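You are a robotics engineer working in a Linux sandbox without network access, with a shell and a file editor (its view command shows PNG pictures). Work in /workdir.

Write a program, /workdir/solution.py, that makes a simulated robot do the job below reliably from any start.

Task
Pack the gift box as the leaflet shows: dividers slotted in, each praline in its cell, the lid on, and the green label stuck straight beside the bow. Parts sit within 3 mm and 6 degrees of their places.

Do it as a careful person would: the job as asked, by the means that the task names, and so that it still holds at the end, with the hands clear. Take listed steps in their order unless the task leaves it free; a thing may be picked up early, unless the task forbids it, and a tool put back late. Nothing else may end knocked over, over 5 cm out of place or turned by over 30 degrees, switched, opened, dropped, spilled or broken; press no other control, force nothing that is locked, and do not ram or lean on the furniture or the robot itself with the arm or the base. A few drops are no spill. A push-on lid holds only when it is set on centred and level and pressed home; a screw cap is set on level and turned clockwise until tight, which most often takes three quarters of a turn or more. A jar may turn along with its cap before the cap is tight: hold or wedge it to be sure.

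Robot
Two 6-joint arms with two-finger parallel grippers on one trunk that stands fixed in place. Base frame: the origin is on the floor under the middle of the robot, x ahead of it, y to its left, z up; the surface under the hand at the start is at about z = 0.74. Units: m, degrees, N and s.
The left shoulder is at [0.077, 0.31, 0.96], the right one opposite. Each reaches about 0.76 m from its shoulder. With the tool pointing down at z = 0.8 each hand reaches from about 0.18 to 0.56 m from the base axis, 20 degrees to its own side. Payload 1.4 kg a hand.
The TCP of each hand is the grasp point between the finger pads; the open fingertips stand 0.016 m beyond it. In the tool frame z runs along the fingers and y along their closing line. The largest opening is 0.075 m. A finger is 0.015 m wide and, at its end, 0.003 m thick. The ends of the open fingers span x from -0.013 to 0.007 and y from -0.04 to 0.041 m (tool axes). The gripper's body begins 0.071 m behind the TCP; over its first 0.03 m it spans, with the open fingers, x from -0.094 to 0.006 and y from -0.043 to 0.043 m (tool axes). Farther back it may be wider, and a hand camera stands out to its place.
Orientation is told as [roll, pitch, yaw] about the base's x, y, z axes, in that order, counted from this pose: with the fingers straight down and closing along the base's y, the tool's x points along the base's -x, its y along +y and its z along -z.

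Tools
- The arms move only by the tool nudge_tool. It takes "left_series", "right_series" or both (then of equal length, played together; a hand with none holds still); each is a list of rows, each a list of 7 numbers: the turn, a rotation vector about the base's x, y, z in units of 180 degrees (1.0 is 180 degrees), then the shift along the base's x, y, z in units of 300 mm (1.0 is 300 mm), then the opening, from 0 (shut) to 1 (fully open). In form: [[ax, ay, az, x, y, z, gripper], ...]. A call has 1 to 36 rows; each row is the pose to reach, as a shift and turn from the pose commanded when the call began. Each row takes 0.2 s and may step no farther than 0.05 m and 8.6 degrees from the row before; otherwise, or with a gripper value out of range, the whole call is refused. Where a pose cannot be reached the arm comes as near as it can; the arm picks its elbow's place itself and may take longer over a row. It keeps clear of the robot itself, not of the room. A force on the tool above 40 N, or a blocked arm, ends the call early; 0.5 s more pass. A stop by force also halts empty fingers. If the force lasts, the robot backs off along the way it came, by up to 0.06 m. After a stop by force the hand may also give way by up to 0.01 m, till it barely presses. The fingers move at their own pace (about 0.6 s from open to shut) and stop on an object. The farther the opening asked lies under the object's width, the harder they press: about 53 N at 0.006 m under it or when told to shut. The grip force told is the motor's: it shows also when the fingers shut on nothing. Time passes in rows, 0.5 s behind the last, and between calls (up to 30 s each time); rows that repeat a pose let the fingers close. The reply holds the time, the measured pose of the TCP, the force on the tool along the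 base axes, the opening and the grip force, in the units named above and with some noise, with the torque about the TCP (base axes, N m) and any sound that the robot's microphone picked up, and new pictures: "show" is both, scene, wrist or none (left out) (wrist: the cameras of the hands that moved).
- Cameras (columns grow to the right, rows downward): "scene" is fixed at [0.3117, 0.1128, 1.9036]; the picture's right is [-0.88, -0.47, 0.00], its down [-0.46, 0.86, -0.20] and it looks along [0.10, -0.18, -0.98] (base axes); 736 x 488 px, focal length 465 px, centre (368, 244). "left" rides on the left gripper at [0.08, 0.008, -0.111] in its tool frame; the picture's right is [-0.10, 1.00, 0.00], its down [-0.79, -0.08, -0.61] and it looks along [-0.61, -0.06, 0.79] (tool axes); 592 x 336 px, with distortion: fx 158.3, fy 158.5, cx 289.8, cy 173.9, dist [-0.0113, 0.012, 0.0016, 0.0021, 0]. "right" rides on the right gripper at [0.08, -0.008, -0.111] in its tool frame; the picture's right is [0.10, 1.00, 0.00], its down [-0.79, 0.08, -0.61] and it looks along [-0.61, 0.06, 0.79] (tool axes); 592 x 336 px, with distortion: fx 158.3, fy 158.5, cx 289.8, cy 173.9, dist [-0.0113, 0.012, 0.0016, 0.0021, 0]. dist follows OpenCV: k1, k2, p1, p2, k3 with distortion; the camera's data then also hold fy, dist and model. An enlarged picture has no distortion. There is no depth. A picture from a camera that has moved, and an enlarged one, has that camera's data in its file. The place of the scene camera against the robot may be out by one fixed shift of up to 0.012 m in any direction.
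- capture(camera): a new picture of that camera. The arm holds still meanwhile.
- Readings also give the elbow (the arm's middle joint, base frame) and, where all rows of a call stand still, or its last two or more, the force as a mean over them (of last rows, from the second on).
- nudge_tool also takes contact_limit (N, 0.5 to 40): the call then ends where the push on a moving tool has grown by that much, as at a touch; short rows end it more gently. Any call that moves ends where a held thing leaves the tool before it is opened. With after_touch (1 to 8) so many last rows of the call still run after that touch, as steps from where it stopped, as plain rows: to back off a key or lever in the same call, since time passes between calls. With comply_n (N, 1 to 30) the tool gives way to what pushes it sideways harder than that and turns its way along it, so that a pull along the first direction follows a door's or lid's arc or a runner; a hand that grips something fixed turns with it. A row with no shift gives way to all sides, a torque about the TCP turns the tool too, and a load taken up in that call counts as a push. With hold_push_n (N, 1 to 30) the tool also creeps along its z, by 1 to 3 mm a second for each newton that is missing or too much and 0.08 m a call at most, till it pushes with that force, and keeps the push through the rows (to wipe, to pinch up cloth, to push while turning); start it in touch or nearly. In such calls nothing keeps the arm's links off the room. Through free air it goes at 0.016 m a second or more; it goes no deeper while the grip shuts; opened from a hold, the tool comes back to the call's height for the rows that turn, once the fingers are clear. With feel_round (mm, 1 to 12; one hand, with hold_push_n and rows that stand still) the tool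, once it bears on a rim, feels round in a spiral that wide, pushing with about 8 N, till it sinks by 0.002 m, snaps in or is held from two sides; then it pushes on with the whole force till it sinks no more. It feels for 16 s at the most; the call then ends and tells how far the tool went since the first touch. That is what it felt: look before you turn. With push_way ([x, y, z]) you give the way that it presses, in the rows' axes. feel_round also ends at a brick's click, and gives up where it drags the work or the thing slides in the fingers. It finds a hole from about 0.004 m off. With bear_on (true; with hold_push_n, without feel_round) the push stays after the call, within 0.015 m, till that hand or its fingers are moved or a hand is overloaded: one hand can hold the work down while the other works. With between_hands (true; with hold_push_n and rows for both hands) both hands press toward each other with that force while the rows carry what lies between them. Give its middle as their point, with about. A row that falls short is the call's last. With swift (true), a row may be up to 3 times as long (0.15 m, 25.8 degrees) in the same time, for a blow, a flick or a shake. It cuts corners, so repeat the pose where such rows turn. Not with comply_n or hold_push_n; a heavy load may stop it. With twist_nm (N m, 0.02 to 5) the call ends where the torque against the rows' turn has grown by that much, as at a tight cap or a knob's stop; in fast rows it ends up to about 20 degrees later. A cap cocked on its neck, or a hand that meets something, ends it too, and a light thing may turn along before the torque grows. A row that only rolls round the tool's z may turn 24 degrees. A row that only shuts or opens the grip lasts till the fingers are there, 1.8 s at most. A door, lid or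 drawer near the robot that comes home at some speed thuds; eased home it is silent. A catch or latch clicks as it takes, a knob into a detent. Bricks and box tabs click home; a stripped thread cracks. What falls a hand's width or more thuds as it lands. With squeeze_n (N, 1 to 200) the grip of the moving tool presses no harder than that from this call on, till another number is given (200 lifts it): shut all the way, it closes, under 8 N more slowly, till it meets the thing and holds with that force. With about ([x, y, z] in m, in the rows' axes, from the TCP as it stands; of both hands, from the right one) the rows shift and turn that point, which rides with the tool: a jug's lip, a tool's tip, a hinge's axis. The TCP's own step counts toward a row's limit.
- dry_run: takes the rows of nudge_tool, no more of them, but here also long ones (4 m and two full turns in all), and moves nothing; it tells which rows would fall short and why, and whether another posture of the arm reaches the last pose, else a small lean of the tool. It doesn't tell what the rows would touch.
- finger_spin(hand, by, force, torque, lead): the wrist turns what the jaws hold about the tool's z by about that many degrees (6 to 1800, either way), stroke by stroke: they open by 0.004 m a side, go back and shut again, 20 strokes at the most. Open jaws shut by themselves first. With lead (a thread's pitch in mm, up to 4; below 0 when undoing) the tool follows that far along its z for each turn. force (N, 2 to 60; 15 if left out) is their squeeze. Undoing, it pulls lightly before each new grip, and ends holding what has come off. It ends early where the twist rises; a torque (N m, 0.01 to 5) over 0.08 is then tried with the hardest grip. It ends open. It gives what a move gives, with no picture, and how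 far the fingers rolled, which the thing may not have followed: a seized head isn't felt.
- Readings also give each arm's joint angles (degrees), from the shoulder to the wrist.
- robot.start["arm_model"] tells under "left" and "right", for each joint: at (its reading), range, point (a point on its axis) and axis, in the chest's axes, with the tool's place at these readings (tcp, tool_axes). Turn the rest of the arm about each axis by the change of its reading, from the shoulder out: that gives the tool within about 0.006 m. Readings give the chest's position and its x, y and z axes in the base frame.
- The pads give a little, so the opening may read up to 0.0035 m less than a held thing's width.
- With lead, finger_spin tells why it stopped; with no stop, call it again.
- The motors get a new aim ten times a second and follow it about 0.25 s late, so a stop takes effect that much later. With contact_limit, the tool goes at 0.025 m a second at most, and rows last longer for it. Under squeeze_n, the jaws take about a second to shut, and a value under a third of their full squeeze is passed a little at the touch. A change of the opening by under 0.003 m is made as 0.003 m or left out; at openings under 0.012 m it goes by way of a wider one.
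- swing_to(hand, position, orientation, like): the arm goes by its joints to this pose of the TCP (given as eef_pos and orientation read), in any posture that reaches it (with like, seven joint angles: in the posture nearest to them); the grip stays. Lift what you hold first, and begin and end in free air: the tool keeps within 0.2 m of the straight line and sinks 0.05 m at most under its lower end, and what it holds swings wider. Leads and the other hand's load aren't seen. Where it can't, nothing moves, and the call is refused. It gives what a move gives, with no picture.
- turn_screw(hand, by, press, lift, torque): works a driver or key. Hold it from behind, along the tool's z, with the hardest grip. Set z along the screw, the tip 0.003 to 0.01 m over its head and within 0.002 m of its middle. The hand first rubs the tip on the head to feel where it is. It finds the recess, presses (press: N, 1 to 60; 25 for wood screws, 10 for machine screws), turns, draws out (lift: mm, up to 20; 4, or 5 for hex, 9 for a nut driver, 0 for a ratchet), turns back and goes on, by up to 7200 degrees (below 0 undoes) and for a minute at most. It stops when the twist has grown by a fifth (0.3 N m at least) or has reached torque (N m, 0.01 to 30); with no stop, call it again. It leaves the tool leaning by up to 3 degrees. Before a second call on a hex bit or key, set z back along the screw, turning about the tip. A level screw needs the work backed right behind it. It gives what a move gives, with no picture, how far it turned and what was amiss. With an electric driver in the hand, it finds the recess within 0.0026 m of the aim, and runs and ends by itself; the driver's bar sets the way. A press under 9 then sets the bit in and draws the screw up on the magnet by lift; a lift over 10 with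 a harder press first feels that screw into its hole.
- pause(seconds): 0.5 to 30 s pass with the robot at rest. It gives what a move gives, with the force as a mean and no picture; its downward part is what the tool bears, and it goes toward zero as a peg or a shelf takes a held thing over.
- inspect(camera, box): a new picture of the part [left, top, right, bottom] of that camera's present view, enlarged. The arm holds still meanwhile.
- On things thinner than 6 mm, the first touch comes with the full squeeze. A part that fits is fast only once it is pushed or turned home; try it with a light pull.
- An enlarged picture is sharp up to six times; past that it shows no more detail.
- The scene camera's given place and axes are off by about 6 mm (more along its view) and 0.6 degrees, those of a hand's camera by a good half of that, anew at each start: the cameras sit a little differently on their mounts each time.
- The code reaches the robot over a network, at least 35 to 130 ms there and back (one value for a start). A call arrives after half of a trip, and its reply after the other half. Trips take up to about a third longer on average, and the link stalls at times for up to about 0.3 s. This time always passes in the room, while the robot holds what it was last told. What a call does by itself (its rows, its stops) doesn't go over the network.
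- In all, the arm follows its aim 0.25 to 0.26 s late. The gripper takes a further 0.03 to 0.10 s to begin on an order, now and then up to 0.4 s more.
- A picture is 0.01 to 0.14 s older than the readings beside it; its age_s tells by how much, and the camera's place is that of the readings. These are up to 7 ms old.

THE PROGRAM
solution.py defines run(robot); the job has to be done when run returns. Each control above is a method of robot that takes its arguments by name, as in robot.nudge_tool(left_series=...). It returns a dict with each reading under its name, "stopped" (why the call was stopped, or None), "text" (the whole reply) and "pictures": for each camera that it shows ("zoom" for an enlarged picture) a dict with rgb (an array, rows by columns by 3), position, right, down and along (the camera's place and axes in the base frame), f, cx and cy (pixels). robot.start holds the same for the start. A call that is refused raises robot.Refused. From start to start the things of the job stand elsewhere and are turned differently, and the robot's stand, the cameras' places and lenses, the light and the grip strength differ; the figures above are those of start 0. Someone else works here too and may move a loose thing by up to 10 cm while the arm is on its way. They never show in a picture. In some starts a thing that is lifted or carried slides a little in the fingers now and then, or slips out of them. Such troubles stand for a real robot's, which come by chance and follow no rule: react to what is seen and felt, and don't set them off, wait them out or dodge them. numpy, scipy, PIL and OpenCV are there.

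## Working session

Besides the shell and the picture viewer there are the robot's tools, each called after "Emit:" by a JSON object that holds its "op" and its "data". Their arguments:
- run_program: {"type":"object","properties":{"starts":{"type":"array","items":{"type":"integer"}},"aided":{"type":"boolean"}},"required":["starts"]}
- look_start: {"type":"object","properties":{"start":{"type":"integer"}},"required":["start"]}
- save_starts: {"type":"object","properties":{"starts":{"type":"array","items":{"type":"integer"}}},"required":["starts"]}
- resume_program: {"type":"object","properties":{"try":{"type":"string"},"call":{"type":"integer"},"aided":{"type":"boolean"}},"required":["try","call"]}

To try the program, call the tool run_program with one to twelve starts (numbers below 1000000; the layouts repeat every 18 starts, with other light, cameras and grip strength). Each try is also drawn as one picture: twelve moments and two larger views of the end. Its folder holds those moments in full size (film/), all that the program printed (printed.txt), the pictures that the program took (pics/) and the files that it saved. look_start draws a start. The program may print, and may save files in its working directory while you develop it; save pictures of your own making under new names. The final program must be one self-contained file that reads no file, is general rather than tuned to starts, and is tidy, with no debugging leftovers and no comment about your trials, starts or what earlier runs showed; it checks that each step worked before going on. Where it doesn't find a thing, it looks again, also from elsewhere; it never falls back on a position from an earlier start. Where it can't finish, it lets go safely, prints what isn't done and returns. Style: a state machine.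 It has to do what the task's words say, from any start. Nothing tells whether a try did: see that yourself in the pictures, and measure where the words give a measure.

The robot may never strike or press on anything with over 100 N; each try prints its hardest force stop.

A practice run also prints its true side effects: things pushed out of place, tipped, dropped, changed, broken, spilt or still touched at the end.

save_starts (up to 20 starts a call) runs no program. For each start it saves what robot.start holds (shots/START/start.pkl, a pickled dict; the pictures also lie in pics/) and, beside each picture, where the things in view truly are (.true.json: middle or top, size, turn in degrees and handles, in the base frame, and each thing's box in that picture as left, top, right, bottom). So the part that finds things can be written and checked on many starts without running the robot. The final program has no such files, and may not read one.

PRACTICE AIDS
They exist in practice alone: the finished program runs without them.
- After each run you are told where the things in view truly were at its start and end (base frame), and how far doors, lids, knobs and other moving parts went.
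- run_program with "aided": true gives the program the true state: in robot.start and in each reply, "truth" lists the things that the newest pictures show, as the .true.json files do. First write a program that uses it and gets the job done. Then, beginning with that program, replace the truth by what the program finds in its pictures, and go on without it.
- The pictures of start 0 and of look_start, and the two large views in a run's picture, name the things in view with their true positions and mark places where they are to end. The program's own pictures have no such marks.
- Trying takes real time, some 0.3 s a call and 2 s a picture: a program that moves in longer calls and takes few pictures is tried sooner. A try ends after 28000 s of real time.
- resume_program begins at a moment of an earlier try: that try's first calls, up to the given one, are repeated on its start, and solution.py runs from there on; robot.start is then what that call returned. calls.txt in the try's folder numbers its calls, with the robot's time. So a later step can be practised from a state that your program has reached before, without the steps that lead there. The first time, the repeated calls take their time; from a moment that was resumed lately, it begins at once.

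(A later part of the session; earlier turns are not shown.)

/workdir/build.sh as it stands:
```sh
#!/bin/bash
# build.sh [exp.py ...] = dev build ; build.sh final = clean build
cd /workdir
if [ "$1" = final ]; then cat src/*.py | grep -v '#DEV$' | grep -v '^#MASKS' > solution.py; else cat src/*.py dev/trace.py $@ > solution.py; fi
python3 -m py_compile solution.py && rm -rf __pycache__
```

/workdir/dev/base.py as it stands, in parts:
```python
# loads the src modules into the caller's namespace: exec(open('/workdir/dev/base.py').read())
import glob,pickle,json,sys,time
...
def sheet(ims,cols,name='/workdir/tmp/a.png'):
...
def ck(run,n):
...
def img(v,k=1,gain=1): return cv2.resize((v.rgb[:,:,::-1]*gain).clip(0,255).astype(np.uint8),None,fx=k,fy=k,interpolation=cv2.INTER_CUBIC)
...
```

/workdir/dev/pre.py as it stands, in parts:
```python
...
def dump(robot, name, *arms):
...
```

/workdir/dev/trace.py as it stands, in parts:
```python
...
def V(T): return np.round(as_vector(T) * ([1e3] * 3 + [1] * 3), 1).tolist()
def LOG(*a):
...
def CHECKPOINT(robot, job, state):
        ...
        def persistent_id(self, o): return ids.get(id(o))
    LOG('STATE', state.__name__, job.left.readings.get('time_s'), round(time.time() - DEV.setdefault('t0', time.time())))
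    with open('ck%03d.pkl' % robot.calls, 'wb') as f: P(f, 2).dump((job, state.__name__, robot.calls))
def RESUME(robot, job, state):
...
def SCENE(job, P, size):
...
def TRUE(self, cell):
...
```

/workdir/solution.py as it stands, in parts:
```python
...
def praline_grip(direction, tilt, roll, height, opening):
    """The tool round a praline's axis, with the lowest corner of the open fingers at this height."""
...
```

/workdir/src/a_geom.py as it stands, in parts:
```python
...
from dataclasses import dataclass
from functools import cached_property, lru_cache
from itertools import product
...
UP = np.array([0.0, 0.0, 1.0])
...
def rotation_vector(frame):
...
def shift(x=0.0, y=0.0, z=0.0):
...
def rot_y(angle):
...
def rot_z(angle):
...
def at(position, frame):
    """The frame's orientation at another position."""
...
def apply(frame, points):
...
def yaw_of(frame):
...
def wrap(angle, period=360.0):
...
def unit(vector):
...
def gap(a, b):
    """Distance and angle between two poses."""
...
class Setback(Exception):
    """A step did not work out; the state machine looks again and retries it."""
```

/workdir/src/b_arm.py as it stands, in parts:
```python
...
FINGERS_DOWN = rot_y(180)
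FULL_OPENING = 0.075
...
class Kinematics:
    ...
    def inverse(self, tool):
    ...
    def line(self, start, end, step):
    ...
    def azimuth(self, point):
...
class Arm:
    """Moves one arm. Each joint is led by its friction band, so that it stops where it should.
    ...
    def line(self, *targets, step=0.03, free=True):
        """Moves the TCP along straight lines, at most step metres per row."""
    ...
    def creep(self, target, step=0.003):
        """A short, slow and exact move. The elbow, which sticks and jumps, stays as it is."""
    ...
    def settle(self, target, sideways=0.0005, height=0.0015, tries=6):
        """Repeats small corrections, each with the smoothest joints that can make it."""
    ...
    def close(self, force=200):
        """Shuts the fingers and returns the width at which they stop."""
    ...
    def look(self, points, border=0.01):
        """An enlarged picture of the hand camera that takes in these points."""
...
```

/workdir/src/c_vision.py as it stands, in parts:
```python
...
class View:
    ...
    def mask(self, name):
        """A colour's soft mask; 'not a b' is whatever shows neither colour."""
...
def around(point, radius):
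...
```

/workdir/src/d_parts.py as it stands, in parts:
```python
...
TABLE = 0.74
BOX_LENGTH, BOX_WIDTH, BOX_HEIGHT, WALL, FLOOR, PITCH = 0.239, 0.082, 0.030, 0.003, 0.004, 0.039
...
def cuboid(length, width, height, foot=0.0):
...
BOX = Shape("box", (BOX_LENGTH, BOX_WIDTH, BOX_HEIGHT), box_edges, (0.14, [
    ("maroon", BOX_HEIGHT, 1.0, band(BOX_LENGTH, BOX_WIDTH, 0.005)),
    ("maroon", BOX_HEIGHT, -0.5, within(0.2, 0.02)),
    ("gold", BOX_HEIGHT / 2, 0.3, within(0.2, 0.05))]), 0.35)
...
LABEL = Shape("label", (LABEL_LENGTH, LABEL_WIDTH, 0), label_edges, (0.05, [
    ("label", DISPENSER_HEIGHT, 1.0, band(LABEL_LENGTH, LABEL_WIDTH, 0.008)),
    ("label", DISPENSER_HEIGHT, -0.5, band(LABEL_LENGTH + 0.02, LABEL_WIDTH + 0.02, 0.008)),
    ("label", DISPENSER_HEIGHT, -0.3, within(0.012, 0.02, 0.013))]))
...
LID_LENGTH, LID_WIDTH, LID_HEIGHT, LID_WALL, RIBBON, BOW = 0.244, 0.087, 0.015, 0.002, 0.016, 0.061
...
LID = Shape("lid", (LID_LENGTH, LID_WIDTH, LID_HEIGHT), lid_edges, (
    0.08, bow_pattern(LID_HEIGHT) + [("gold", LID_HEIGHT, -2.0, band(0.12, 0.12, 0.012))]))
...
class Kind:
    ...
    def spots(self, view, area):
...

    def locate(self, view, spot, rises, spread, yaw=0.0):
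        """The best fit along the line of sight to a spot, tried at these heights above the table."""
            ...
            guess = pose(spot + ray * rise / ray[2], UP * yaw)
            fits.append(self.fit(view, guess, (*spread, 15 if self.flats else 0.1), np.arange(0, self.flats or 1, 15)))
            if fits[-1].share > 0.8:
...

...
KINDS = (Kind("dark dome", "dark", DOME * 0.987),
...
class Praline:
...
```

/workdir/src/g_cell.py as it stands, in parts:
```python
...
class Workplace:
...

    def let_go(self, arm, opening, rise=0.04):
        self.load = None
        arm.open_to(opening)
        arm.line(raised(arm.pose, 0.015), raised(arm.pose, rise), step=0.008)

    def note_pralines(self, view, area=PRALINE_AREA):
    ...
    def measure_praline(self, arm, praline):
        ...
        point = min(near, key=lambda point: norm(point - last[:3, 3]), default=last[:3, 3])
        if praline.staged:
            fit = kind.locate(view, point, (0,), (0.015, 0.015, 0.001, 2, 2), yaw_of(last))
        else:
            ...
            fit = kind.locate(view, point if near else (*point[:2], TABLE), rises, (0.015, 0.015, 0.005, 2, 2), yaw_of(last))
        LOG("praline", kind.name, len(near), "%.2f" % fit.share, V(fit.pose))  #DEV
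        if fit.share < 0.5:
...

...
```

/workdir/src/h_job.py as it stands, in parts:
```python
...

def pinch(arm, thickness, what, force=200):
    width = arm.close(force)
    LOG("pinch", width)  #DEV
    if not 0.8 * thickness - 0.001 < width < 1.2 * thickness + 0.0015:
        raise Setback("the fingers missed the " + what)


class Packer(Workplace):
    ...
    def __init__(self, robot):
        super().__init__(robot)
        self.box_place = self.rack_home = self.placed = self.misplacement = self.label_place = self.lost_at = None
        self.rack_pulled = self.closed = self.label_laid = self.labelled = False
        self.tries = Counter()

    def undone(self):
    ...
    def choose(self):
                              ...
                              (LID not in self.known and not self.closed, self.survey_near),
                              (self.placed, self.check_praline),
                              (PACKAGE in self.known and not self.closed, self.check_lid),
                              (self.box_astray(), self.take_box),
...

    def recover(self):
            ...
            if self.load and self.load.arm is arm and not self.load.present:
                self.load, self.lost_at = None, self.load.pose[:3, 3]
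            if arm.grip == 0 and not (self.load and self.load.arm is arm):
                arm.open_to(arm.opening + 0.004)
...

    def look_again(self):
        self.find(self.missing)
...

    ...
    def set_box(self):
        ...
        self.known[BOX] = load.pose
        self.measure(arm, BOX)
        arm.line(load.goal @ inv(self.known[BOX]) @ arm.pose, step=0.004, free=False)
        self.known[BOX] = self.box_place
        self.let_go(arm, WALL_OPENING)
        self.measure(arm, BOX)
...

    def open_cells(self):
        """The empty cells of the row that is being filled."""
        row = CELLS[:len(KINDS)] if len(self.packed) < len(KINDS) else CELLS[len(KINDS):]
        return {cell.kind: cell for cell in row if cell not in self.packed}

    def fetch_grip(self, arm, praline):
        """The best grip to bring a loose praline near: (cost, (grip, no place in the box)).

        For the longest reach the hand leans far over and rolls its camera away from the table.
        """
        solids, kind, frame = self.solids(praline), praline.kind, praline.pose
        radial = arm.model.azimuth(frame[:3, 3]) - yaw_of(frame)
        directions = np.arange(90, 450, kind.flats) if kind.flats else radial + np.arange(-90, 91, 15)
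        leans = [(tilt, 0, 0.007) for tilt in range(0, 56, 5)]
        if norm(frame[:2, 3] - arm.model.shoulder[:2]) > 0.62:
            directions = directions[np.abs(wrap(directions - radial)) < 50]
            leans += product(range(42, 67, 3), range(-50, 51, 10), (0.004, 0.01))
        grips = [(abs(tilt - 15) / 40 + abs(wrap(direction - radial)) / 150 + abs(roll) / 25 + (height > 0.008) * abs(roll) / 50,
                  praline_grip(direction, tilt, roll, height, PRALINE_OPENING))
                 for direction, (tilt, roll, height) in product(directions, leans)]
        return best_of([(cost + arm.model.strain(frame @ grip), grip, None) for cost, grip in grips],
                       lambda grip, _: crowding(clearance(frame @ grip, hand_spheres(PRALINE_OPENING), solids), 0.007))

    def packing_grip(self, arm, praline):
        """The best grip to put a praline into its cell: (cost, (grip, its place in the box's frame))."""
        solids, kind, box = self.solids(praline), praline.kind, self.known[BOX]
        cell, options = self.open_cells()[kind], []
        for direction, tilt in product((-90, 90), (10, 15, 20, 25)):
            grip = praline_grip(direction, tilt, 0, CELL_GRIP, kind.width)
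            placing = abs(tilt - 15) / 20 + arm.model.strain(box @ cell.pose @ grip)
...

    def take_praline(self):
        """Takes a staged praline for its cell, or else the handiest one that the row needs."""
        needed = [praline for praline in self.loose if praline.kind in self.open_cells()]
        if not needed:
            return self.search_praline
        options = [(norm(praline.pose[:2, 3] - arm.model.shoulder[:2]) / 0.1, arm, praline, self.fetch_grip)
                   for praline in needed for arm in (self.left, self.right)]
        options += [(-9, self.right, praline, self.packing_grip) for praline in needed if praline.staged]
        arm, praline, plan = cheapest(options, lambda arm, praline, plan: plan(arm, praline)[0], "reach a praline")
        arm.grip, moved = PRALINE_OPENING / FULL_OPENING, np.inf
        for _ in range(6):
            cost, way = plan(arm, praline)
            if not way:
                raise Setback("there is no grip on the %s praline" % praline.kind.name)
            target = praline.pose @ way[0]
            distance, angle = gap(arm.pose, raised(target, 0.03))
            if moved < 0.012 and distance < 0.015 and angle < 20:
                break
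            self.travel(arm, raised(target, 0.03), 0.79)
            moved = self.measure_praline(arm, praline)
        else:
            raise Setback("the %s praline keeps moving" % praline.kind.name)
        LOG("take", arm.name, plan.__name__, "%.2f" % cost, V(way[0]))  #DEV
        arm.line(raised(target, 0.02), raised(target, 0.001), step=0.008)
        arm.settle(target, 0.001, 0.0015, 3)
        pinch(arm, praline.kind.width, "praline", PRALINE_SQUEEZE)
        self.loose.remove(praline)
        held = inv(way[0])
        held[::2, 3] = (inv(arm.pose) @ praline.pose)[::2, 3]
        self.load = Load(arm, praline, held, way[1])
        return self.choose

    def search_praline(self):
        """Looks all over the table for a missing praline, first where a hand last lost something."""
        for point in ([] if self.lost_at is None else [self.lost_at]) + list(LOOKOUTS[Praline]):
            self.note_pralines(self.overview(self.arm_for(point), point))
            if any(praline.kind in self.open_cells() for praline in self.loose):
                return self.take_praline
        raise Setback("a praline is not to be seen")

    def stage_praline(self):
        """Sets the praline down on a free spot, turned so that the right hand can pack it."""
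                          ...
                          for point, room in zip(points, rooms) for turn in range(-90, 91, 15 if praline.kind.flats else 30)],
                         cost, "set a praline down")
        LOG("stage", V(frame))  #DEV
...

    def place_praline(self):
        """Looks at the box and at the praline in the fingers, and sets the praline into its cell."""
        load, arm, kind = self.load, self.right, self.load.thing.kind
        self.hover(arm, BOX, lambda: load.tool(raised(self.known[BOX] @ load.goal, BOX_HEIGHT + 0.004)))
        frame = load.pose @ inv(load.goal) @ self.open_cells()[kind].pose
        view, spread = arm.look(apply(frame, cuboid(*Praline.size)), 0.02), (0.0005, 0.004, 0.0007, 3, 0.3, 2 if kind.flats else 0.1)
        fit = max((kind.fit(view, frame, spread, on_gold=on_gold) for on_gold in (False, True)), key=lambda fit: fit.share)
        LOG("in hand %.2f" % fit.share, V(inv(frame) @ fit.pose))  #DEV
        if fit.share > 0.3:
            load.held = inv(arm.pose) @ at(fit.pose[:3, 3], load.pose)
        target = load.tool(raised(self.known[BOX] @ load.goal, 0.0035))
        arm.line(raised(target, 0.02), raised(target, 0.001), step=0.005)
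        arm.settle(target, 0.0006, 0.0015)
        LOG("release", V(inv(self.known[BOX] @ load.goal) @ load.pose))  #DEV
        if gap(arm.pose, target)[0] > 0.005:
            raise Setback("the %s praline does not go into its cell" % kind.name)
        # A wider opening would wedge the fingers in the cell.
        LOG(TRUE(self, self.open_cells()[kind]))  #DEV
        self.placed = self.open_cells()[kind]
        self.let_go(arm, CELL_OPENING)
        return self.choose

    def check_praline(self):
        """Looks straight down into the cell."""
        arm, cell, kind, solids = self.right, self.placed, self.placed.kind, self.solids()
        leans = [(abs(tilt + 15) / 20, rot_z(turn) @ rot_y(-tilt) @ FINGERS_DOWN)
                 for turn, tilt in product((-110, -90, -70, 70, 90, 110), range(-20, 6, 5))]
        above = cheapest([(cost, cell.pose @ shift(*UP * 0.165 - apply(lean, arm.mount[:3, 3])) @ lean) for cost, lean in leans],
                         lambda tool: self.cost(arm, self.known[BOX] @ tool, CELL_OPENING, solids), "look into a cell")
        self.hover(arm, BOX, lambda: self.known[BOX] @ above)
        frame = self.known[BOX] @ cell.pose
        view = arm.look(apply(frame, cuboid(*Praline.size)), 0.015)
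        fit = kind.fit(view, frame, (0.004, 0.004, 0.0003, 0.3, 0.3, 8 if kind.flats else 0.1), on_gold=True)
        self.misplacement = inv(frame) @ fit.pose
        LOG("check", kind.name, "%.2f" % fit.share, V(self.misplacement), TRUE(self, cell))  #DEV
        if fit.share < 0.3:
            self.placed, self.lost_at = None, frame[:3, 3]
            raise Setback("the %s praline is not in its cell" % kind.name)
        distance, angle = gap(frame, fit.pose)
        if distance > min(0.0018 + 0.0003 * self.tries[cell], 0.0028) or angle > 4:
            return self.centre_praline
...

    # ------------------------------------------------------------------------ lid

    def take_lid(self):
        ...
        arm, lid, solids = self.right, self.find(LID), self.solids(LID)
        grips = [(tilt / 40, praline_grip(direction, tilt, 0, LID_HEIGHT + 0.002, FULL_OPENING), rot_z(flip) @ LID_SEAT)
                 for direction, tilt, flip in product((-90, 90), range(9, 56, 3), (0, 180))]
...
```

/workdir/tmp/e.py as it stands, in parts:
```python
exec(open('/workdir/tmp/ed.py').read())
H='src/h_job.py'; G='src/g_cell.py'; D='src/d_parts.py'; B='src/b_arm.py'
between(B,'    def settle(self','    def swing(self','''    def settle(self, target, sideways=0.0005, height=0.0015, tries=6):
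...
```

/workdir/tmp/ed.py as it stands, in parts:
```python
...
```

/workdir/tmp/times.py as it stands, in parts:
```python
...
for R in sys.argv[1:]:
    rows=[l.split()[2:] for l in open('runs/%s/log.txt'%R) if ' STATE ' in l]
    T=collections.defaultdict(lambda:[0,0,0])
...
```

```bash
cd /workdir && cat > tmp/e1.py <<'E'
exec(open('/workdir/tmp/ed.py').read())
d='src/d_parts.py'
between(d,"    def locate(self","            fits.append(",'''    def locate(self, view, point, heights, spread, yaw=0.0):
        """The best fit along the line of sight to a praline at this point, tried at these heights."""
        ray, fits = point + UP * self.spot_height - view.camera[:3, 3], []
        for height in heights:
            guess = pose(point + ray * (height - point[2]) / ray[2], UP * yaw)
''')
g='src/g_cell.py'
between(g,"        if praline.staged:\n            fit = kind.locate",'        LOG("praline"','''        heights = [TABLE] if praline.staged else last[2, 3] + np.array([0, 0.005, -0.005, 0.012, -0.012])
        fit = kind.locate(view, point, heights, (0.015, 0.015, 0.001 if praline.staged else 0.005, 2, 2), yaw_of(last))
''')
sub(g,'''    def let_go(self, arm, opening, rise=0.04):
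        self.load = None
''','''    def let_go(self, arm, opening, rise=0.04):
        if self.load and not self.load.present:
            raise Setback("the hand has lost what it held")
        self.load = None
''')
h='src/h_job.py'
sub(h,'''        self.box_place = self.rack_home = self.placed = self.misplacement = self.label_place = self.lost_at = None
        self.rack_pulled = self.closed = self.label_laid = self.labelled = False
        self.tries = Counter()
''','''        self.box_place = self.rack_home = self.label_place = self.lost = None
        self.rack_pulled = self.closed = self.label_laid = self.labelled = False
        self.unchecked, self.tries = [], Counter()
        self.drift = np.array([0, 0.001])
''')
sub(h,'''                              (self.placed, self.check_praline),
''','''                              (self.unchecked, self.check_praline),
                              (self.lost, self.search_praline),
''')
sub(h,'''                self.load, self.lost_at = None, self.load.pose[:3, 3]
''','''                self.note_loss()
''')
sub(h,'''    def look_again(self):''','''    def note_loss(self):
        """Notes where to look for what has slipped out of the fingers. It may have moved packed pralines."""
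        thing, frame, self.load = self.load.thing, self.load.pose, None
        if thing in (BOX, LID):
            self.known[thing], self.missing = at((*frame[:2, 3], TABLE), level(frame)), thing
        elif thing is not LABEL:
            self.lost = thing, frame[:3, 3]

    def look_again(self):''')
between(h,"    def open_cells(self):","    def packing_grip",'''    def open_cells(self):
        """The empty cells of the row that is being filled."""
        empty = [cell for cell in CELLS if cell not in self.packed]
        return {cell.kind: cell for cell in empty if cell.pose[1, 3] == empty[0].pose[1, 3]}

    def fetch_grip(self, arm, praline):
        """The best grip to bring a loose praline near: (cost, (grip, no place in the box))."""
        solids, kind, frame = self.solids(praline), praline.kind, praline.pose
        radial = arm.model.azimuth(frame[:3, 3]) - yaw_of(frame)
        directions = np.arange(90, 450, kind.flats) if kind.flats else radial + np.arange(-90, 91, 15)
        grips = [(abs(tilt - 15) / 40 + abs(wrap(direction - radial)) / 150, round_grip(direction, tilt, 0.007))
                 for direction, tilt in product(directions, range(0, 51, 5))]
        return best_of([(cost + arm.model.strain(frame @ grip), grip, None) for cost, grip in grips],
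                       lambda grip, _: crowding(clearance(frame @ grip, hand_spheres(PRALINE_OPENING), solids), 0.007))

    def raking_grip(self, arm, praline):
        """The best way to lay the shut fingers over a praline's far edge: (cost, (grip, no place in the box))."""
        solids, frame = self.solids(praline), praline.pose
        radial = arm.model.azimuth(frame[:3, 3]) - yaw_of(frame)
        grips = [((0.02 - beyond) / 0.01 + abs(abs(roll) - 90) / 60, hook_grip(radial + turn, tilt, roll, beyond))
                 for turn, tilt, roll, beyond in product(range(-20, 21, 10), range(54, 76, 3), (-105, -90, -75, 75, 90, 105),
                                                         (0.018, 0.012, 0.005))]
        lift = max(TABLE - frame[2, 3], 0)
        return best_of([(cost + arm.model.strain(frame @ grip), grip, None) for cost, grip in grips],
                       lambda grip, _: crowding(clearance(raised(frame @ grip, lift), hand_spheres(0.0), solids), 0.007))

''')
sub(h,"grip = praline_grip(direction, tilt, 0, CELL_GRIP, kind.width)","grip = round_grip(direction, tilt, CELL_GRIP)")
sub(h,"praline_grip(direction, tilt, 0, LID_HEIGHT + 0.002, FULL_OPENING)","round_grip(direction, tilt, LID_HEIGHT + 0.002)")
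between(h,"    def take_praline(self):","    def stage_praline",'''    def take_praline(self):
        """Takes a staged praline for its cell, or else the handiest one that the row needs."""
        needed = [praline for praline in self.loose if praline.kind in self.open_cells()]
        if not needed:
            return self.search_praline
        options = [(norm(praline.pose[:2, 3] - arm.model.shoulder[:2]) / 0.1 + extra, arm, praline, plan)
                   for praline in needed for arm in (self.left, self.right)
                   for extra, plan in ((0, self.fetch_grip), (6, self.raking_grip))]
        options += [(-9, self.right, praline, self.packing_grip) for praline in needed if praline.staged]
        arm, praline, plan = cheapest(options, lambda arm, praline, plan: plan(arm, praline)[0], "reach a praline")
        if plan == self.raking_grip:
            return partial(self.rake_praline, arm, praline)
        arm.grip = PRALINE_OPENING / FULL_OPENING
        grip, place = self.close_in(arm, praline, plan)
        arm.line(raised(praline.pose @ grip, 0.02), raised(praline.pose @ grip, 0.001), step=0.008)
        arm.settle(praline.pose @ grip, 0.001, 0.0015, 3)
        pinch(arm, praline.kind.width, "praline", PRALINE_SQUEEZE)
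        self.loose.remove(praline)
        held = inv(grip)
        held[::2, 3] = (inv(arm.pose) @ praline.pose)[::2, 3]
        self.load = Load(arm, praline, held, place)
        return self.choose

    def close_in(self, arm, praline, plan):
        """Hovers over a loose praline until a look shows it under the fingers. Returns the planned way."""
        moved = np.inf
        for _ in range(6):
            cost, way = plan(arm, praline)
            if not way:
                raise Setback("there is no grip on the %s praline" % praline.kind.name)
            above = raised(praline.pose @ way[0], 0.03)
            distance, angle = gap(arm.pose, above)
            if moved < 0.012 and distance < 0.015 and angle < 20:
                LOG("take", arm.name, plan.__name__, "%.2f" % cost, V(way[0]))  #DEV
                return way
            self.travel(arm, above, 0.79)
            moved = self.measure_praline(arm, praline)
        raise Setback("the %s praline keeps moving" % praline.kind.name)

    def rake_praline(self, arm, praline):
        """Draws a praline that is too far away for a grip nearer with the fingertips."""
        arm.grip = 0.0
        target = praline.pose @ self.close_in(arm, praline, self.raking_grip)[0]
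        arm.settle(raised(target, 0.015), 0.002, 0.003, 3)
        pull = pose(unit((arm.model.shoulder - target[:3, 3]) * (1, 1, 0)) * 0.06)
        arm.line(target, pull @ target, step=0.003, free=False)
        LOG("raked", V(inv(pull @ target) @ arm.pose), arm.readings[arm.name + "_ft_force"])  #DEV
        arm.line(raised(arm.pose, 0.03), step=0.008)
        before, praline.pose = praline.pose, pull @ praline.pose
        self.measure_praline(arm, praline)
        if gap(before, praline.pose)[0] < 0.015:
            raise Setback("the %s praline does not come nearer" % praline.kind.name)
        return self.choose

    def look_down(self, frame, height):
        """Brings the right camera straight over a place in the box, and measures the box."""
        arm, solids = self.right, self.solids()
        leans = [(abs(tilt + 15) / 20, rot_z(turn) @ rot_y(-tilt) @ FINGERS_DOWN)
                 for turn, tilt in product((-110, -90, -70, 70, 90, 110), range(-20, 6, 5))]
        above = cheapest([(cost, frame @ pose(UP * height - apply(lean, arm.mount[:3, 3])) @ lean) for cost, lean in leans],
                         lambda tool: self.cost(arm, self.known[BOX] @ tool, CELL_OPENING, solids), "look into the box")
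        self.hover(arm, BOX, lambda: self.known[BOX] @ above)

    def search_box(self, kinds):
        """Looks for a stray praline of these kinds in the cells and on top of them."""
        self.right.grip = 1.0
        self.look_down(np.eye(4), 0.21)
        box = self.known[BOX]
        view = self.right.look(apply(box, BOX.corners), 0.03)
        for kind in kinds:
            for _, point in kind.spots(view, around(box[:3, 3], 0.14)):
                fit = kind.locate(view, point, box[2, 3] + np.array([FLOOR, 0.014, 0.026]), (0.008, 0.008, 0.005, 8, 8))
                place = inv(box) @ fit.pose
                cell = min(CELLS, key=lambda cell: norm(cell.pose[:2, 3] - place[:2, 3]))
                LOG("stray", kind.name, "%.2f" % fit.share, V(place), CELLS.index(cell))  #DEV
                if fit.share < 0.4 or gap(cell.pose, at((*place[:2, 3], FLOOR), cell.pose))[0] > 0.03:
                    continue
                if place[2, 3] > 0.013:
                    self.loose.append(Praline(kind, level(fit.pose)))
                elif cell not in self.packed:
                    self.unchecked.append(cell if cell.kind is kind else Praline(kind, cell.pose))
                else:
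                    continue
                return True
        return False

    def search_praline(self):
        """Looks for missing pralines: in the box, where one was lost, and then all over the table."""
        def count(kind):
            return sum(praline.kind is kind for praline in self.loose + self.packed)
        wanted = [self.lost[0].kind] if self.lost else list(self.open_cells())
        before = sum(map(count, wanted))
        found = self.search_box(wanted)
        for point in ([self.lost[1]] if self.lost else []) + list(LOOKOUTS[Praline]):
            if found:
                self.lost = None
                return self.choose
            self.note_pralines(self.overview(self.arm_for(point), point))
            found = sum(map(count, wanted)) > before
        raise Setback("a praline is not to be seen")

''')
sub(h,'''cost, "set a praline down")''','''cost, "set a praline down", 0.4)''')
between(h,"    def place_praline(self):","    # ------------------------------------------------------------------------ lid",'''    def place_praline(self):
        """Looks at the box and at the praline in the fingers, and sets the praline into its cell."""
        load, arm, kind = self.load, self.right, self.load.thing.kind
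        cell = self.open_cells()[kind]
        self.hover(arm, BOX, lambda: load.tool(raised(self.known[BOX] @ load.goal, BOX_HEIGHT + 0.004)))
        frame = load.pose @ inv(load.goal) @ cell.pose
        view, spread = arm.look(apply(frame, cuboid(*Praline.size)), 0.02), (0.0005, 0.004, 0.0007, 3, 0.3, 2 if kind.flats else 0.1)
        fit = max((kind.fit(view, frame, spread, on_gold=on_gold) for on_gold in (False, True)), key=lambda fit: fit.share)
        LOG("in hand %.2f" % fit.share, V(inv(frame) @ fit.pose))  #DEV
        if fit.share > 0.35:
            load.held = inv(arm.pose) @ at(fit.pose[:3, 3], load.pose)
        target = load.tool(self.known[BOX] @ shift(*-self.drift, 0.0035) @ load.goal)
        arm.line(raised(target, 0.02), raised(target, 0.001), step=0.005)
        arm.settle(target, 0.0006, 0.0015)
        LOG("release", V(inv(self.known[BOX] @ load.goal) @ load.pose), TRUE(self, cell))  #DEV
        if gap(arm.pose, target)[0] > 0.005:
            raise Setback("the %s praline does not go into its cell" % kind.name)
        # A wider opening would wedge the fingers in the cell.
        self.let_go(arm, CELL_OPENING)
        self.unchecked.append(cell)
        return partial(self.check_praline, learn=0.3)

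    def check_praline(self, learn=0.0):
        """Looks straight down into a cell. What a praline just set in is off by corrects the aim for the next."""
        cell = self.unchecked[0]
        kind = cell.kind
        self.look_down(cell.pose, 0.165)
        frame = self.known[BOX] @ cell.pose
        view = self.right.look(apply(frame, cuboid(*Praline.size)), 0.015)
        fit = kind.fit(view, frame, (0.004, 0.004, 0.0003, 0.3, 0.3, 8 if kind.flats else 0.1), np.arange(0, kind.flats or 1, 15), True)
        off = inv(frame) @ fit.pose
        turn = wrap(yaw_of(off), kind.period or 360)
        LOG("check", kind.name, "%.2f" % fit.share, V(off), TRUE(self, cell))  #DEV
        self.packed = [other for other in self.packed if other is not cell]
        if fit.share < 0.4:
            self.lost = self.unchecked.pop(0), frame[:3, 3]
            raise Setback("the %s praline is not in its cell" % kind.name)
        self.drift += learn * np.clip(off[:2, 3], -0.002, 0.002)
        if cell not in CELLS or abs(turn) > 40:
            return partial(self.lift_praline, off)
        if norm(off[:2, 3]) > min(0.0019 + 0.0003 * self.tries[cell], 0.0028) or abs(turn) > 4:
            return partial(self.centre_praline, off)
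        self.packed.append(self.unchecked.pop(0))
        return self.choose

    def pinch_in_cell(self, off):
        """Takes the praline that is being checked by its top. Returns the tool's pose in its frame."""
        arm, cell = self.right, self.unchecked[0]
        turn = wrap(yaw_of(off), cell.kind.flats) if cell.kind.flats else 0
        frame = cell.pose @ pose((0.6 * off[0, 3], off[1, 3], 0), UP * turn)
        grip = cheapest([(abs(tilt - 15) / 20, round_grip(direction, tilt, CELL_GRIP + 0.002))
                         for direction, tilt in product((-90, 90), (10, 15, 20, 25))],
                        lambda grip: arm.model.strain(self.known[BOX] @ frame @ grip), "reach into a cell")
        self.approach(arm, BOX, frame @ grip, CELL_OPENING)
        pinch(arm, cell.kind.width - 0.005, "praline", PRALINE_SQUEEZE, 0.3)
        reached = inv(self.known[BOX] @ frame) @ arm.pose
        LOG("in cell", V(reached @ inv(grip)))  #DEV
        return at((grip[0, 3], *reached[1:3, 3]), grip)

    def centre_praline(self, off):
        """Moves a praline that sits badly to the middle of its cell."""
        cell = self.unchecked[0]
        self.tries[cell] += 1
        if self.tries[cell] > 4:
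            self.tries[cell] = 3
            raise Setback("the %s praline does not stay in the middle of its cell" % cell.kind.name)
        grip = self.pinch_in_cell(off)
        target = raised(self.known[BOX] @ cell.pose @ grip, 0.0015)
        self.right.creep(raised(self.right.pose, 0.002))
        self.right.settle(target, 0.0005, 0.0012)
        self.let_go(self.right, CELL_OPENING)
        return self.check_praline

    def lift_praline(self, off):
        """Takes a praline out of a cell in which it does not belong as it is."""
        arm, grip = self.right, self.pinch_in_cell(off)
        kind = self.unchecked.pop(0).kind
        turn = yaw_of(off) - wrap(yaw_of(off), kind.flats) if kind.flats else 0
        self.load = Load(arm, Praline(kind, arm.pose @ inv(grip)), inv(grip) @ rot_z(turn))
        arm.line(raised(arm.pose, 0.03), step=0.005, free=False)
        return self.choose

''')
sub(h,'''def pinch(arm, thickness, what, force=200):
    width = arm.close(force)
    LOG("pinch", width)  #DEV
    if not 0.8 * thickness - 0.001 < width < 1.2 * thickness + 0.0015:''','''def pinch(arm, thickness, what, force=200, play=0.2):
    width = arm.close(force)
    LOG("pinch", width)  #DEV
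    if abs(width - thickness) > play * thickness + 0.0012:''')
sub(h,'''        self.measure(arm, BOX)
        return self.choose

    # ------------------------------------------------------------------------ dividers''','''        self.unchecked += self.packed
        self.measure(arm, BOX)
        return self.choose

    # ------------------------------------------------------------------------ dividers''')
sub(h,'''        if thing in (BOX, LID):
''','''        if thing in (BOX, LID):
            self.unchecked += self.packed
''')
sub('src/a_geom.py',"lru_cache","lru_cache, partial")
t='dev/trace.py'
sub(t,"LOG('STATE', state.__name__,","name = getattr(state, 'func', state).__name__\n    LOG('STATE', name,")
sub(t,"dump((job, state.__name__, robot.calls))","dump((job, name, robot.calls))")
E
python3 tmp/e1.py; grep -n "placed\|lost_at\|praline_grip\|misplacement" src/*.py; grep -h "pinch" runs/030_start*/log.txt runs/029_start*/log.txt | awk '{print $3}' | sort -n | uniq -c | awk '{printf "%s(%s) ", $2,$1}'
```

```text
src/e_calib.py:46:        model, placed = unpack(x)
src/e_calib.py:47:        return np.array([as_vector(inv(model.forward(q + x[:6]) @ seen) @ placed) for q, seen, _ in sightings])
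src/e_calib.py:53:    (arm.model, placed), arm.offsets = unpack(x), x[:6]
src/e_calib.py:54:    return placed, float(np.sort(norm(errors(x)[:, :3], axis=1))[-2])
0.0(5) 0.0011(9) 0.0012(14) 0.0013(5) 0.0014(5) 0.0022(1) 0.0023(1) 0.0024(1) 0.0025(1) 0.019(1) 0.0194(1) 0.0198(1) 0.022(1) 0.0227(2) 0.0228(8) 0.023(1) 0.0232(4) 0.0233(3) 0.0234(1) 0.0235(11) 0.0236(12) 0.0238(11) 0.0239(7) 0.024(5) 0.0241(3) 0.0242(1) 0.0243(1) 0.0244(1) 0.0245(2) 0.0257(1) 0.0258(2) 0.0259(5) 0.026(1) 0.0262(1) 0.061(1) 
```

```bash
cd /workdir && cat > tmp/e1.py <<'E'
exec(open('/workdir/tmp/ed.py').read())
h='src/h_job.py'
sub(h,'pinch(arm, praline.kind.width, "praline", PRALINE_SQUEEZE)','pinch(arm, praline.kind.width, "praline", PRALINE_SQUEEZE)')
sub(h,'force=200, play=0.2):','force=200):')
sub(h,'play * thickness + 0.0012','min(0.3 * thickness + 0.001, 0.01)')
sub(h,'"praline", PRALINE_SQUEEZE, 0.3)','"praline", PRALINE_SQUEEZE)')
sub(h,'''        elif thing is not LABEL:
''','''        elif isinstance(thing, Praline):
''')
sub(h,'''                if fit.share < 0.4 or gap(cell.pose, at((*place[:2, 3], FLOOR), cell.pose))[0] > 0.03:
                    continue
                if place[2, 3] > 0.013:
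                    self.loose.append(Praline(kind, level(fit.pose)))
                elif cell not in self.packed:
                    self.unchecked.append(cell if cell.kind is kind else Praline(kind, cell.pose))
                else:
                    continue
                return True
''','''                off = norm(cell.pose[:2, 3] - place[:2, 3])
                if fit.share < 0.4 or off > 0.03 or (cell in self.packed and cell.kind is kind and off < 0.007):
                    continue
                if place[2, 3] > 0.013 or cell in self.packed:
                    self.loose.append(Praline(kind, level(fit.pose)))
                else:
                    self.unchecked.append(cell if cell.kind is kind else Praline(kind, cell.pose))
                return True
''')
t='dev/trace.py'
sub(t,"    LOG('STATE', name,","    DEV['state'] = name; DEV.setdefault('visits', Counter())[name] += 1\n    LOG('STATE', name,")
E
python3 tmp/e1.py
cat > dev/drop.py <<'E'
# dev only: lets things fall on purpose, to exercise the recovery code. DROPS = {(state, visit): (share of the path, least rows)}
_send = Arm.send
def send(self, commands, **options):
    key = (DEV.get('state'), DEV.get('visits', {}).get(DEV.get('state')))
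    if key in DROPS and self.grip == 0 and len(commands) >= DROPS[key][1]:
        share = DROPS.pop(key)[0]; k = int((len(commands) - 3) * share); width = self.opening
        poses = commands[:k + 3]; rows = []
        for i, p in enumerate(poses):
            rows.append([*rotation_vector(p @ inv(self.command)) / 180, *(p[:3, 3] - self.command[:3, 3]) / 0.3, 0. if i < k else min(1, (width + .012) / .075)])
        try:
            self.readings.update(self.robot.nudge_tool(**{self.name + '_series': np.array(rows).tolist()}))
        except self.robot.Refused as e:
            LOG('DROP refused', e); return _send(self, commands, **options)
        self.command = poses[-1]
        _send(self, [self.command])
        LOG('DROP', key, V(self.pose)); SCENE(None, self.pose[:3, 3] * (1, 1, 0) + UP * .75, .3)
        raise Setback('dropped on purpose')
    return _send(self, commands, **options)
Arm.send = send
E
cat > dev/exp_drop1.py <<'E'
DROPS = {('place_praline', 2): (.55, 12), ('place_praline', 5): (.7, 12), ('place_praline', 9): (.8, 12), ('place_praline', 13): (.65, 12), ('stage_praline', 4): (.5, 10)}
E
cat > tmp/q.py <<'E'
exec(open('/workdir/dev/base.py').read())
def vec(s): 
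    a=np.array(eval(s)); return pose(a[:3]/1e3,a[3:])
for R in ('030_start40','030_start32'):
    lines=open('runs/%s/log.txt'%R).read().splitlines()
    for i,l in enumerate(lines):
        k=int(l[1:l.index(']')])
        if 'STATE' in l: state=k
        if 'measure box' in l: box=vec(l[l.rindex('['):])
        if '] check ' in l and ('square' in l or 'green' in l):
            job=ck(R,state); cell=job.placed; kind=cell.kind; fr=box@cell.pose; v=load(R,k)
            fit=kind.fit(v,fr,(0.004, 0.004, 0.0003, 0.3, 0.3, 8 if kind.flats else 0.1),np.arange(0,kind.flats or 1,15), True)
            print(l,'->%.2f'%fit.share,V(inv(fr)@fit.pose))
old=ck('030_start40',655)
job=Packer.__new__(Packer); job.__dict__.update(old.__dict__); job.unchecked=[];job.lost=None
p=[p for p in job.loose if p.kind is KINDS[1]][0]; print(V(p.pose))
for xy in ((.7839,.1776,.734),(.789,.172,.74),(.768,.198,.74),(.75,.2,.74),(.8,.172,.74)):
    p.pose=pose(xy); t=time.time()
    for plan in (job.fetch_grip,job.raking_grip):
        c,w=plan(job.left,p); print(xy,plan.__name__,round(c,2),w and (V(w[0])[:3],job.left.model.inverse(p.pose@w[0]),np.degrees(np.arccos(-w[0][2,2])).round()),round(time.time()-t,1))
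for k in (658,678,684,696):
    v=load('030_start40',k); kind=KINDS[1]; s=kind.spots(v,around((.78,.17),.06))
    print(k,[(round(a,2),b[:2].round(3)) for a,b in s], [(round(f.share,2),V(f.pose)) for f in [kind.locate(v,b,.74+np.array([0,.005,-.005,.012,-.012]),(.015,.015,.005,2,2)) for a,b in s]])
E
python3 tmp/q.py | cut -c1-250
```

```text
[287] check square milk 0.76 [-0.5, 0.5, 0.0, 0.0, -0.0, 0.4] ('TRUE', [-0.6, 1.5], 0, 0) ->0.76 [-0.5, 0.5, 0.1, 0.0, 0.0, -179.7]
[494] check green pistachio 1.00 [1.0, 2.3, 0.1, 0.0, 0.0, -0.7]  ->1.00 [1.0, 2.3, 0.1, 0.0, 0.0, -0.7]
[508] check green pistachio 1.00 [0.4, -0.8, 0.2, 0.0, 0.0, 0.1]  ->1.00 [0.4, -0.8, 0.1, 0.0, 0.0, 0.1]
[562] check square milk 0.51 [-0.6, 0.7, 0.0, 0.0, 0.0, 0.1] ('TRUE', [0.1, 0.7], 0, 0) ->0.76 [-0.5, 0.7, 0.1, -0.0, -0.0, -180.0]
[655] check green pistachio 0.98 [0.1, 1.6, 0.3, 0.0, 0.0, -1.4] ('TRUE', [-0.9, 2.5], 0, -2) ->1.00 [0.1, 1.6, 0.2, 0.0, 0.0, -1.4]
[303] check square milk 0.85 [0.1, 1.4, 0.2, -0.0, 0.0, -0.1] ('TRUE', [-0.1, 1.1], 0, 0) ->0.95 [0.0, 1.4, 0.2, -0.0, -0.0, -0.1]
[546] check green pistachio 1.00 [0.6, 0.9, 0.2, 0.0, 0.0, -1.8]  ->1.00 [0.7, 0.8, 0.1, 0.0, 0.0, -1.9]
[777.3, 180.0, 740.0, 0.0, 0.0, 0.0]
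(0.7839, 0.1776, 0.734) fetch_grip inf None 0.0
(0.7839, 0.1776, 0.734) raking_grip 0.76 ([3.0, 0.6, 21.7], array([ 10.31,  94.87,  32.12, -14.63, 109.59,  97.85]), np.float64(69.0)) 0.1
(0.789, 0.172, 0.74) fetch_grip inf None 0.0
(0.789, 0.172, 0.74) raking_grip 1.08 ([2.7, -1.5, 21.7], array([  8.58,  97.84,  24.38,  -9.86,  70.42, -97.85]), np.float64(69.0)) 0.1
(0.768, 0.198, 0.74) fetch_grip inf None 0.0
(0.768, 0.198, 0.74) raking_grip 0.28 ([2.7, -1.4, 21.7], array([  6.78,  85.76,  50.47, -23.86,  70.37, -97.87]), np.float64(69.0)) 0.1
(0.75, 0.2, 0.74) fetch_grip inf None 0.0
(0.75, 0.2, 0.74) raking_grip 0.28 ([4.0, -2.1, 24.7], array([   7.41,   78.95,   52.83,   -7.05,   72.93, -101.5 ]), np.float64(57.0)) 0.3
(0.8, 0.172, 0.74) fetch_grip inf None 0.0
(0.8, 0.172, 0.74) raking_grip 2.24 ([-9.4, 3.3, 21.7], array([ 10.91,  96.49,  27.54, -12.82,  82.  , -93.09]), np.float64(69.0)) 0.1
658 [(0.68, array([0.76, 0.17]))] [(np.float64(0.78), [783.9, 177.6, 734.0, -0.4, 2.0, -0.0])]
678 [(0.8, array([0.77, 0.16]))] [(np.float64(0.8), [791.1, 165.2, 733.8, -0.4, 2.2, -0.0])]
684 [(0.74, array([0.76, 0.15]))] [(np.float64(0.74), [792.1, 162.5, 733.5, -0.1, 2.1, 0.0])]
696 [(0.66, array([0.77, 0.15]))] [(np.float64(0.72), [791.8, 163.8, 733.5, -0.1, 2.4, 0.0])]
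```

```bash
cd /workdir && ./build.sh dev/drop.py dev/exp_drop1.py
cat > tmp/sum.sh <<'E'
#!/bin/bash
# sum.sh run [pattern]
for d in /workdir/runs/$1_start*; do echo "== $(basename $d)"; grep "SETB\|DROP\|${2:-check \|stray\|raked\|in cell\|final\|lid rel}" $d/log.txt | sed "s/, 0\.0\|, -0\.0//g; s/SETBACK/!!/; s/; the commanded.*//; s/ praline//" | cut -c1-150; done
E
chmod +x tmp/sum.sh
```

```text
(no output)
```

Emit:
{"op": "run_program", "data": {"starts": [58,38], "aided": true}}

```text
start 58: the program ran to its end; ended at 147 s after 79 calls; force stops 0; side effects: none; picture: runs/031_start58/film.png
truly, at the start (base frame, m): praline box middle [0.536, -0.131, 0.756], turned 92.0 degrees; long divider middle [0.512, -0.485, 0.752], turned -114.0 degrees; short divider middle [0.477, -0.36, 0.752], turned -24.0 degrees; short divider middle [0.457, -0.406, 0.752], turned -24.0 degrees; short divider middle [0.436, -0.451, 0.752], turned -24.0 degrees; short divider middle [0.416, -0.497, 0.752], turned -24.0 degrees; short divider middle [0.396, -0.543, 0.752], turned -24.0 degrees; dark dome praline middle [0.415, 0.138, 0.751], turned 0.0 degrees; dark dome praline middle [0.433, -0.02, 0.751], turned -58.0 degrees; white nut praline middle [0.789, 0.172, 0.749], turned -41.0 degrees; white nut praline middle [0.66, 0.181, 0.754], turned 38.0 degrees; square milk praline middle [0.418, 0.275, 0.75], turned 101.0 degrees; square milk praline middle [0.52, 0.194, 0.755], turned -121.0 degrees; pink fluted praline middle [0.595, 0.102, 0.756], turned -90.0 degrees; pink fluted praline middle [0.595, 0.045, 0.756], turned -90.0 degrees; green pistachio praline middle [0.715, 0.138, 0.75], turned -19.0 degrees
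truly, at the end (base frame, m): praline box middle [0.536, -0.131, 0.756], turned 92.0 degrees; long divider middle [0.512, -0.485, 0.752], turned -114.0 degrees; short divider middle [0.477, -0.36, 0.752], turned -24.0 degrees; short divider middle [0.457, -0.406, 0.752], turned -24.0 degrees; short divider middle [0.436, -0.451, 0.752], turned -24.0 degrees; short divider middle [0.416, -0.497, 0.752], turned -24.0 degrees; short divider middle [0.396, -0.543, 0.752], turned -24.0 degrees; dark dome praline middle [0.415, 0.138, 0.751], turned 0.0 degrees; dark dome praline middle [0.433, -0.02, 0.751], turned -58.0 degrees; white nut praline middle [0.789, 0.172, 0.749], turned -41.0 degrees; white nut praline middle [0.66, 0.181, 0.754], turned 38.0 degrees; square milk praline middle [0.418, 0.275, 0.75], turned 101.0 degrees; square milk praline middle [0.52, 0.194, 0.755], turned -121.0 degrees; pink fluted praline middle [0.595, 0.102, 0.756], turned -90.0 degrees; pink fluted praline middle [0.595, 0.045, 0.756], turned -90.0 degrees; green pistachio praline middle [0.715, 0.138, 0.75], turned -19.0 degrees
Giving up: the fingertips are not seen clearly
Not done: slot in a divider, slot in a divider, slot in a divider, slot in a divider, slot in a divider, slot in a divider, pack a dark dome praline, pack a white nut praline, pack a square milk praline, pack a pink fluted praline, pack a green pistachio praline, pack a red dome praline, pack a red dome praline, pack a green pistachio praline, pack a pink fluted praline, pack a square milk praline, pack a white nut praline, pack a dark dome praline, put the lid on, stick the label on

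start 38: the program ran to its end; ended at 1252 s after 559 calls; force stops 0; side effects: none; picture: runs/031_start38/film.png
truly, at the start (base frame, m): praline box middle [0.491, -0.157, 0.756], turned -99.0 degrees; long divider middle [0.539, -0.466, 0.752], turned -107.0 degrees; short divider middle [0.489, -0.346, 0.752], turned -17.0 degrees; short divider middle [0.474, -0.394, 0.752], turned -17.0 degrees; short divider middle [0.46, -0.441, 0.752], turned -17.0 degrees; short divider middle [0.445, -0.489, 0.752], turned -17.0 degrees; short divider middle [0.43, -0.537, 0.752], turned -17.0 degrees; dark dome praline middle [0.434, 0.109, 0.751], turned 94.0 degrees; dark dome praline middle [0.526, 0.072, 0.756], turned 143.0 degrees; white nut praline middle [0.721, 0.277, 0.749], turned 19.0 degrees; white nut praline middle [0.768, 0.198, 0.749], turned 100.0 degrees; square milk praline middle [0.635, 0.284, 0.75], turned 56.0 degrees; square milk praline middle [0.549, 0.162, 0.755], turned -99.0 degrees; pink fluted praline middle [0.577, 0.103, 0.756], turned -123.0 degrees; pink fluted praline middle [0.595, 0.044, 0.756], turned -90.0 degrees; green pistachio praline middle [0.652, 0.102, 0.755], turned -90.0 degrees
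truly, at the end (base frame, m): praline box middle [0.354, -0.158, 0.756], turned 148.0 degrees; long divider middle [0.354, -0.158, 0.753], turned 148.0 degrees; short divider middle [0.421, -0.199, 0.753], turned 58.0 degrees; short divider middle [0.388, -0.178, 0.753], turned 58.0 degrees; short divider middle [0.354, -0.158, 0.753], turned 58.0 degrees; short divider middle [0.321, -0.137, 0.752], turned 58.0 degrees; short divider middle [0.288, -0.116, 0.752], turned 58.0 degrees; dark dome praline middle [0.427, -0.22, 0.756], turned 76.0 degrees; dark dome praline middle [0.526, 0.072, 0.756], turned 142.0 degrees; white nut praline middle [0.721, 0.277, 0.749], turned 19.0 degrees; white nut praline middle [0.768, 0.198, 0.749], turned 100.0 degrees; square milk praline middle [0.635, 0.284, 0.75], turned 56.0 degrees; square milk praline middle [0.362, -0.182, 0.755], turned 148.0 degrees; pink fluted praline middle [0.328, -0.164, 0.755], turned -148.0 degrees; pink fluted praline middle [0.595, 0.044, 0.756], turned -90.0 degrees; green pistachio praline middle [0.31, -0.114, 0.757], turned 137.0 degrees
Giving up: the green pistachio praline is not in its cell
Not done: pack a white nut praline, pack a green pistachio praline, pack a red dome praline, pack a green pistachio praline, pack a pink fluted praline, pack a square milk praline, pack a white nut praline, pack a dark dome praline, put the lid on, stick the label on
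```

```bash
cd /workdir; grep mount runs/031_start58/log.txt | head -8; tmp/sum.sh 031 | tail -42; cat > tmp/q.py <<'E'
exec(open('/workdir/dev/base.py').read())
R='031_start58'
ks=sorted(int(f[-7:-4]) for f in glob.glob('runs/%s/v*.pkl'%R))[:4]
ims=[img(load(R,ks[0]))]
for k in ks[1:3]:
    v=load(R,k); ims+=[cv2.imread(sorted(glob.glob('runs/%s/t%03d_*'%(R,k)))[-1]), v.mask('hand')]
    print(v.rgb[300:330,130:150].mean((0,1)), pickle.load(open('runs/%s/v%03d.pkl'%(R,k),'rb'))['gains'])
sheet(ims[1:],2)
E
python3 tmp/q.py
```

```text
[7] mount 0.39 [-0.7, 0.7, 0.0, -0.0, 0.0, 0.0]
[9] mount 0.32 [-0.3, 1.0, 0.1, 0.0, 0.0, 0.0]
[11] mount 0.39 [-0.7, 0.7, 0.0, -0.0, 0.0, 0.0]
[13] mount 0.30 [-0.3, 1.0, 0.3, -0.0, -0.0, 0.0]
[20] mount 0.39 [-0.7, 0.7, 0.0, -0.0, 0.0, 0.0]
[22] mount 0.32 [-0.4, 0.9, 0.4, 0.0, 0.0, 0.0]
[24] mount 0.39 [-0.7, 0.7, 0.0, -0.0, 0.0, 0.0]
[26] mount 0.31 [-0.1, 1.1, -0.0, -0.0, -0.0, 0.0]
[327] !! the red dome is not where it was
[360] check red dome 0.68 [-1.2, 1.8, 0.1] 
[369] in cell [-1.7, -1.7, 3.9, 0.3, 0.2, -0.1]
[370] !! stopped in row 4 (right hand): the held thing left the tool
[376] check red dome 0.64 [-4.4, 0.2] 
[385] in cell [-1.3, -0.4, 4.0, 0.2, 0.3]
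[386] !! stopped in row 4 (right hand): the held thing left the tool
[392] check red dome 0.68 [-4.6, -1.0] 
[401] in cell [-0.7, -0.6, 3.3, 0.2, 0.2, 0.1]
[402] !! stopped in row 4 (right hand): the held thing left the tool
[408] check red dome 0.68 [-3.0, -1.2, 0.1] 
[416] in cell [0.2, 1.1, -0.4, 0.5, -0.2, -0.1]
[423] check red dome 0.70 [-0.7, 0.6, 0.1] 
[433] DROP ('stage_praline', 4) [404.8, 30.9, 791.0, 51.9, 152.8, -9.0]
[435] !! dropped on purpose
[475] check pink fluted 1.00 [-0.7, 2.1] ('TRUE', [-0.6, 1.9], 1, 4)
[480] in cell [-0.5, 1.2, 0.6, 0.1, 0.1]
[492] check pink fluted 1.00 [-0.6, 0.7] ('TRUE', [-0.9, 0.4], 1, 4)
[516] DROP ('place_praline', 5) [289.0, -152.1, 840.0, -81.2, 144.9, 12.3]
[517] !! dropped on purpose
[523] stray green pistachio 0.71 [61.6, -14.2, 5.4, 7.7, -13.9, -130.6] 10
[526] check green pistachio 0.30 [-0.3, 0.7, 49.3] ('TRUE', [2.1, 5.4], 90, -12)
[526] !! the green pistachio is not in its cell
[531] stray green pistachio 0.73 [57.2, -12.9, 11.3, -4.5, 1.5, -149.1] 10
[534] check green pistachio 0.24 [-0.3, 0.5, 48.8] ('TRUE', [2.1, 5.4], 90, -12)
[534] !! the green pistachio is not in its cell
[539] stray green pistachio 0.76 [61.1, -12.8, 1.2, -8.1, 3.4, -150.0] 10
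[542] check green pistachio 0.26 [-0.3, 0.3, 49.5] ('TRUE', [2.1, 5.4], 90, -12)
[542] !! the green pistachio is not in its cell
[547] stray green pistachio 0.75 [59.2, -13.0, 4.9, -4.4, 2.9, -148.9] 10
[550] check green pistachio 0.18 [-0.3, 0.3, 48.7] ('TRUE', [2.1, 5.4], 90, -12)
[550] !! the green pistachio is not in its cell
[555] stray green pistachio 0.72 [57.4, -12.8, 11.1, -6.3, 3.2, -149.3] 10
[558] check green pistachio 0.24 [-0.3, 0.5, 48.9] ('TRUE', [2.1, 5.4], 90, -12)
[558] !! the green pistachio is not in its cell
== 031_start58
[13] !! the fingertips are not seen clearly
[26] !! the fingertips are not seen clearly
[39] !! the fingertips are not seen clearly
[52] !! the fingertips are not seen clearly
[65] !! the fingertips are not seen clearly
[78] !! the fingertips are not seen clearly
[129.81 127.26 108.64] [1.05 0.98 0.96]
[91.43 71.17 45.77] [1.05 0.98 0.96]
```

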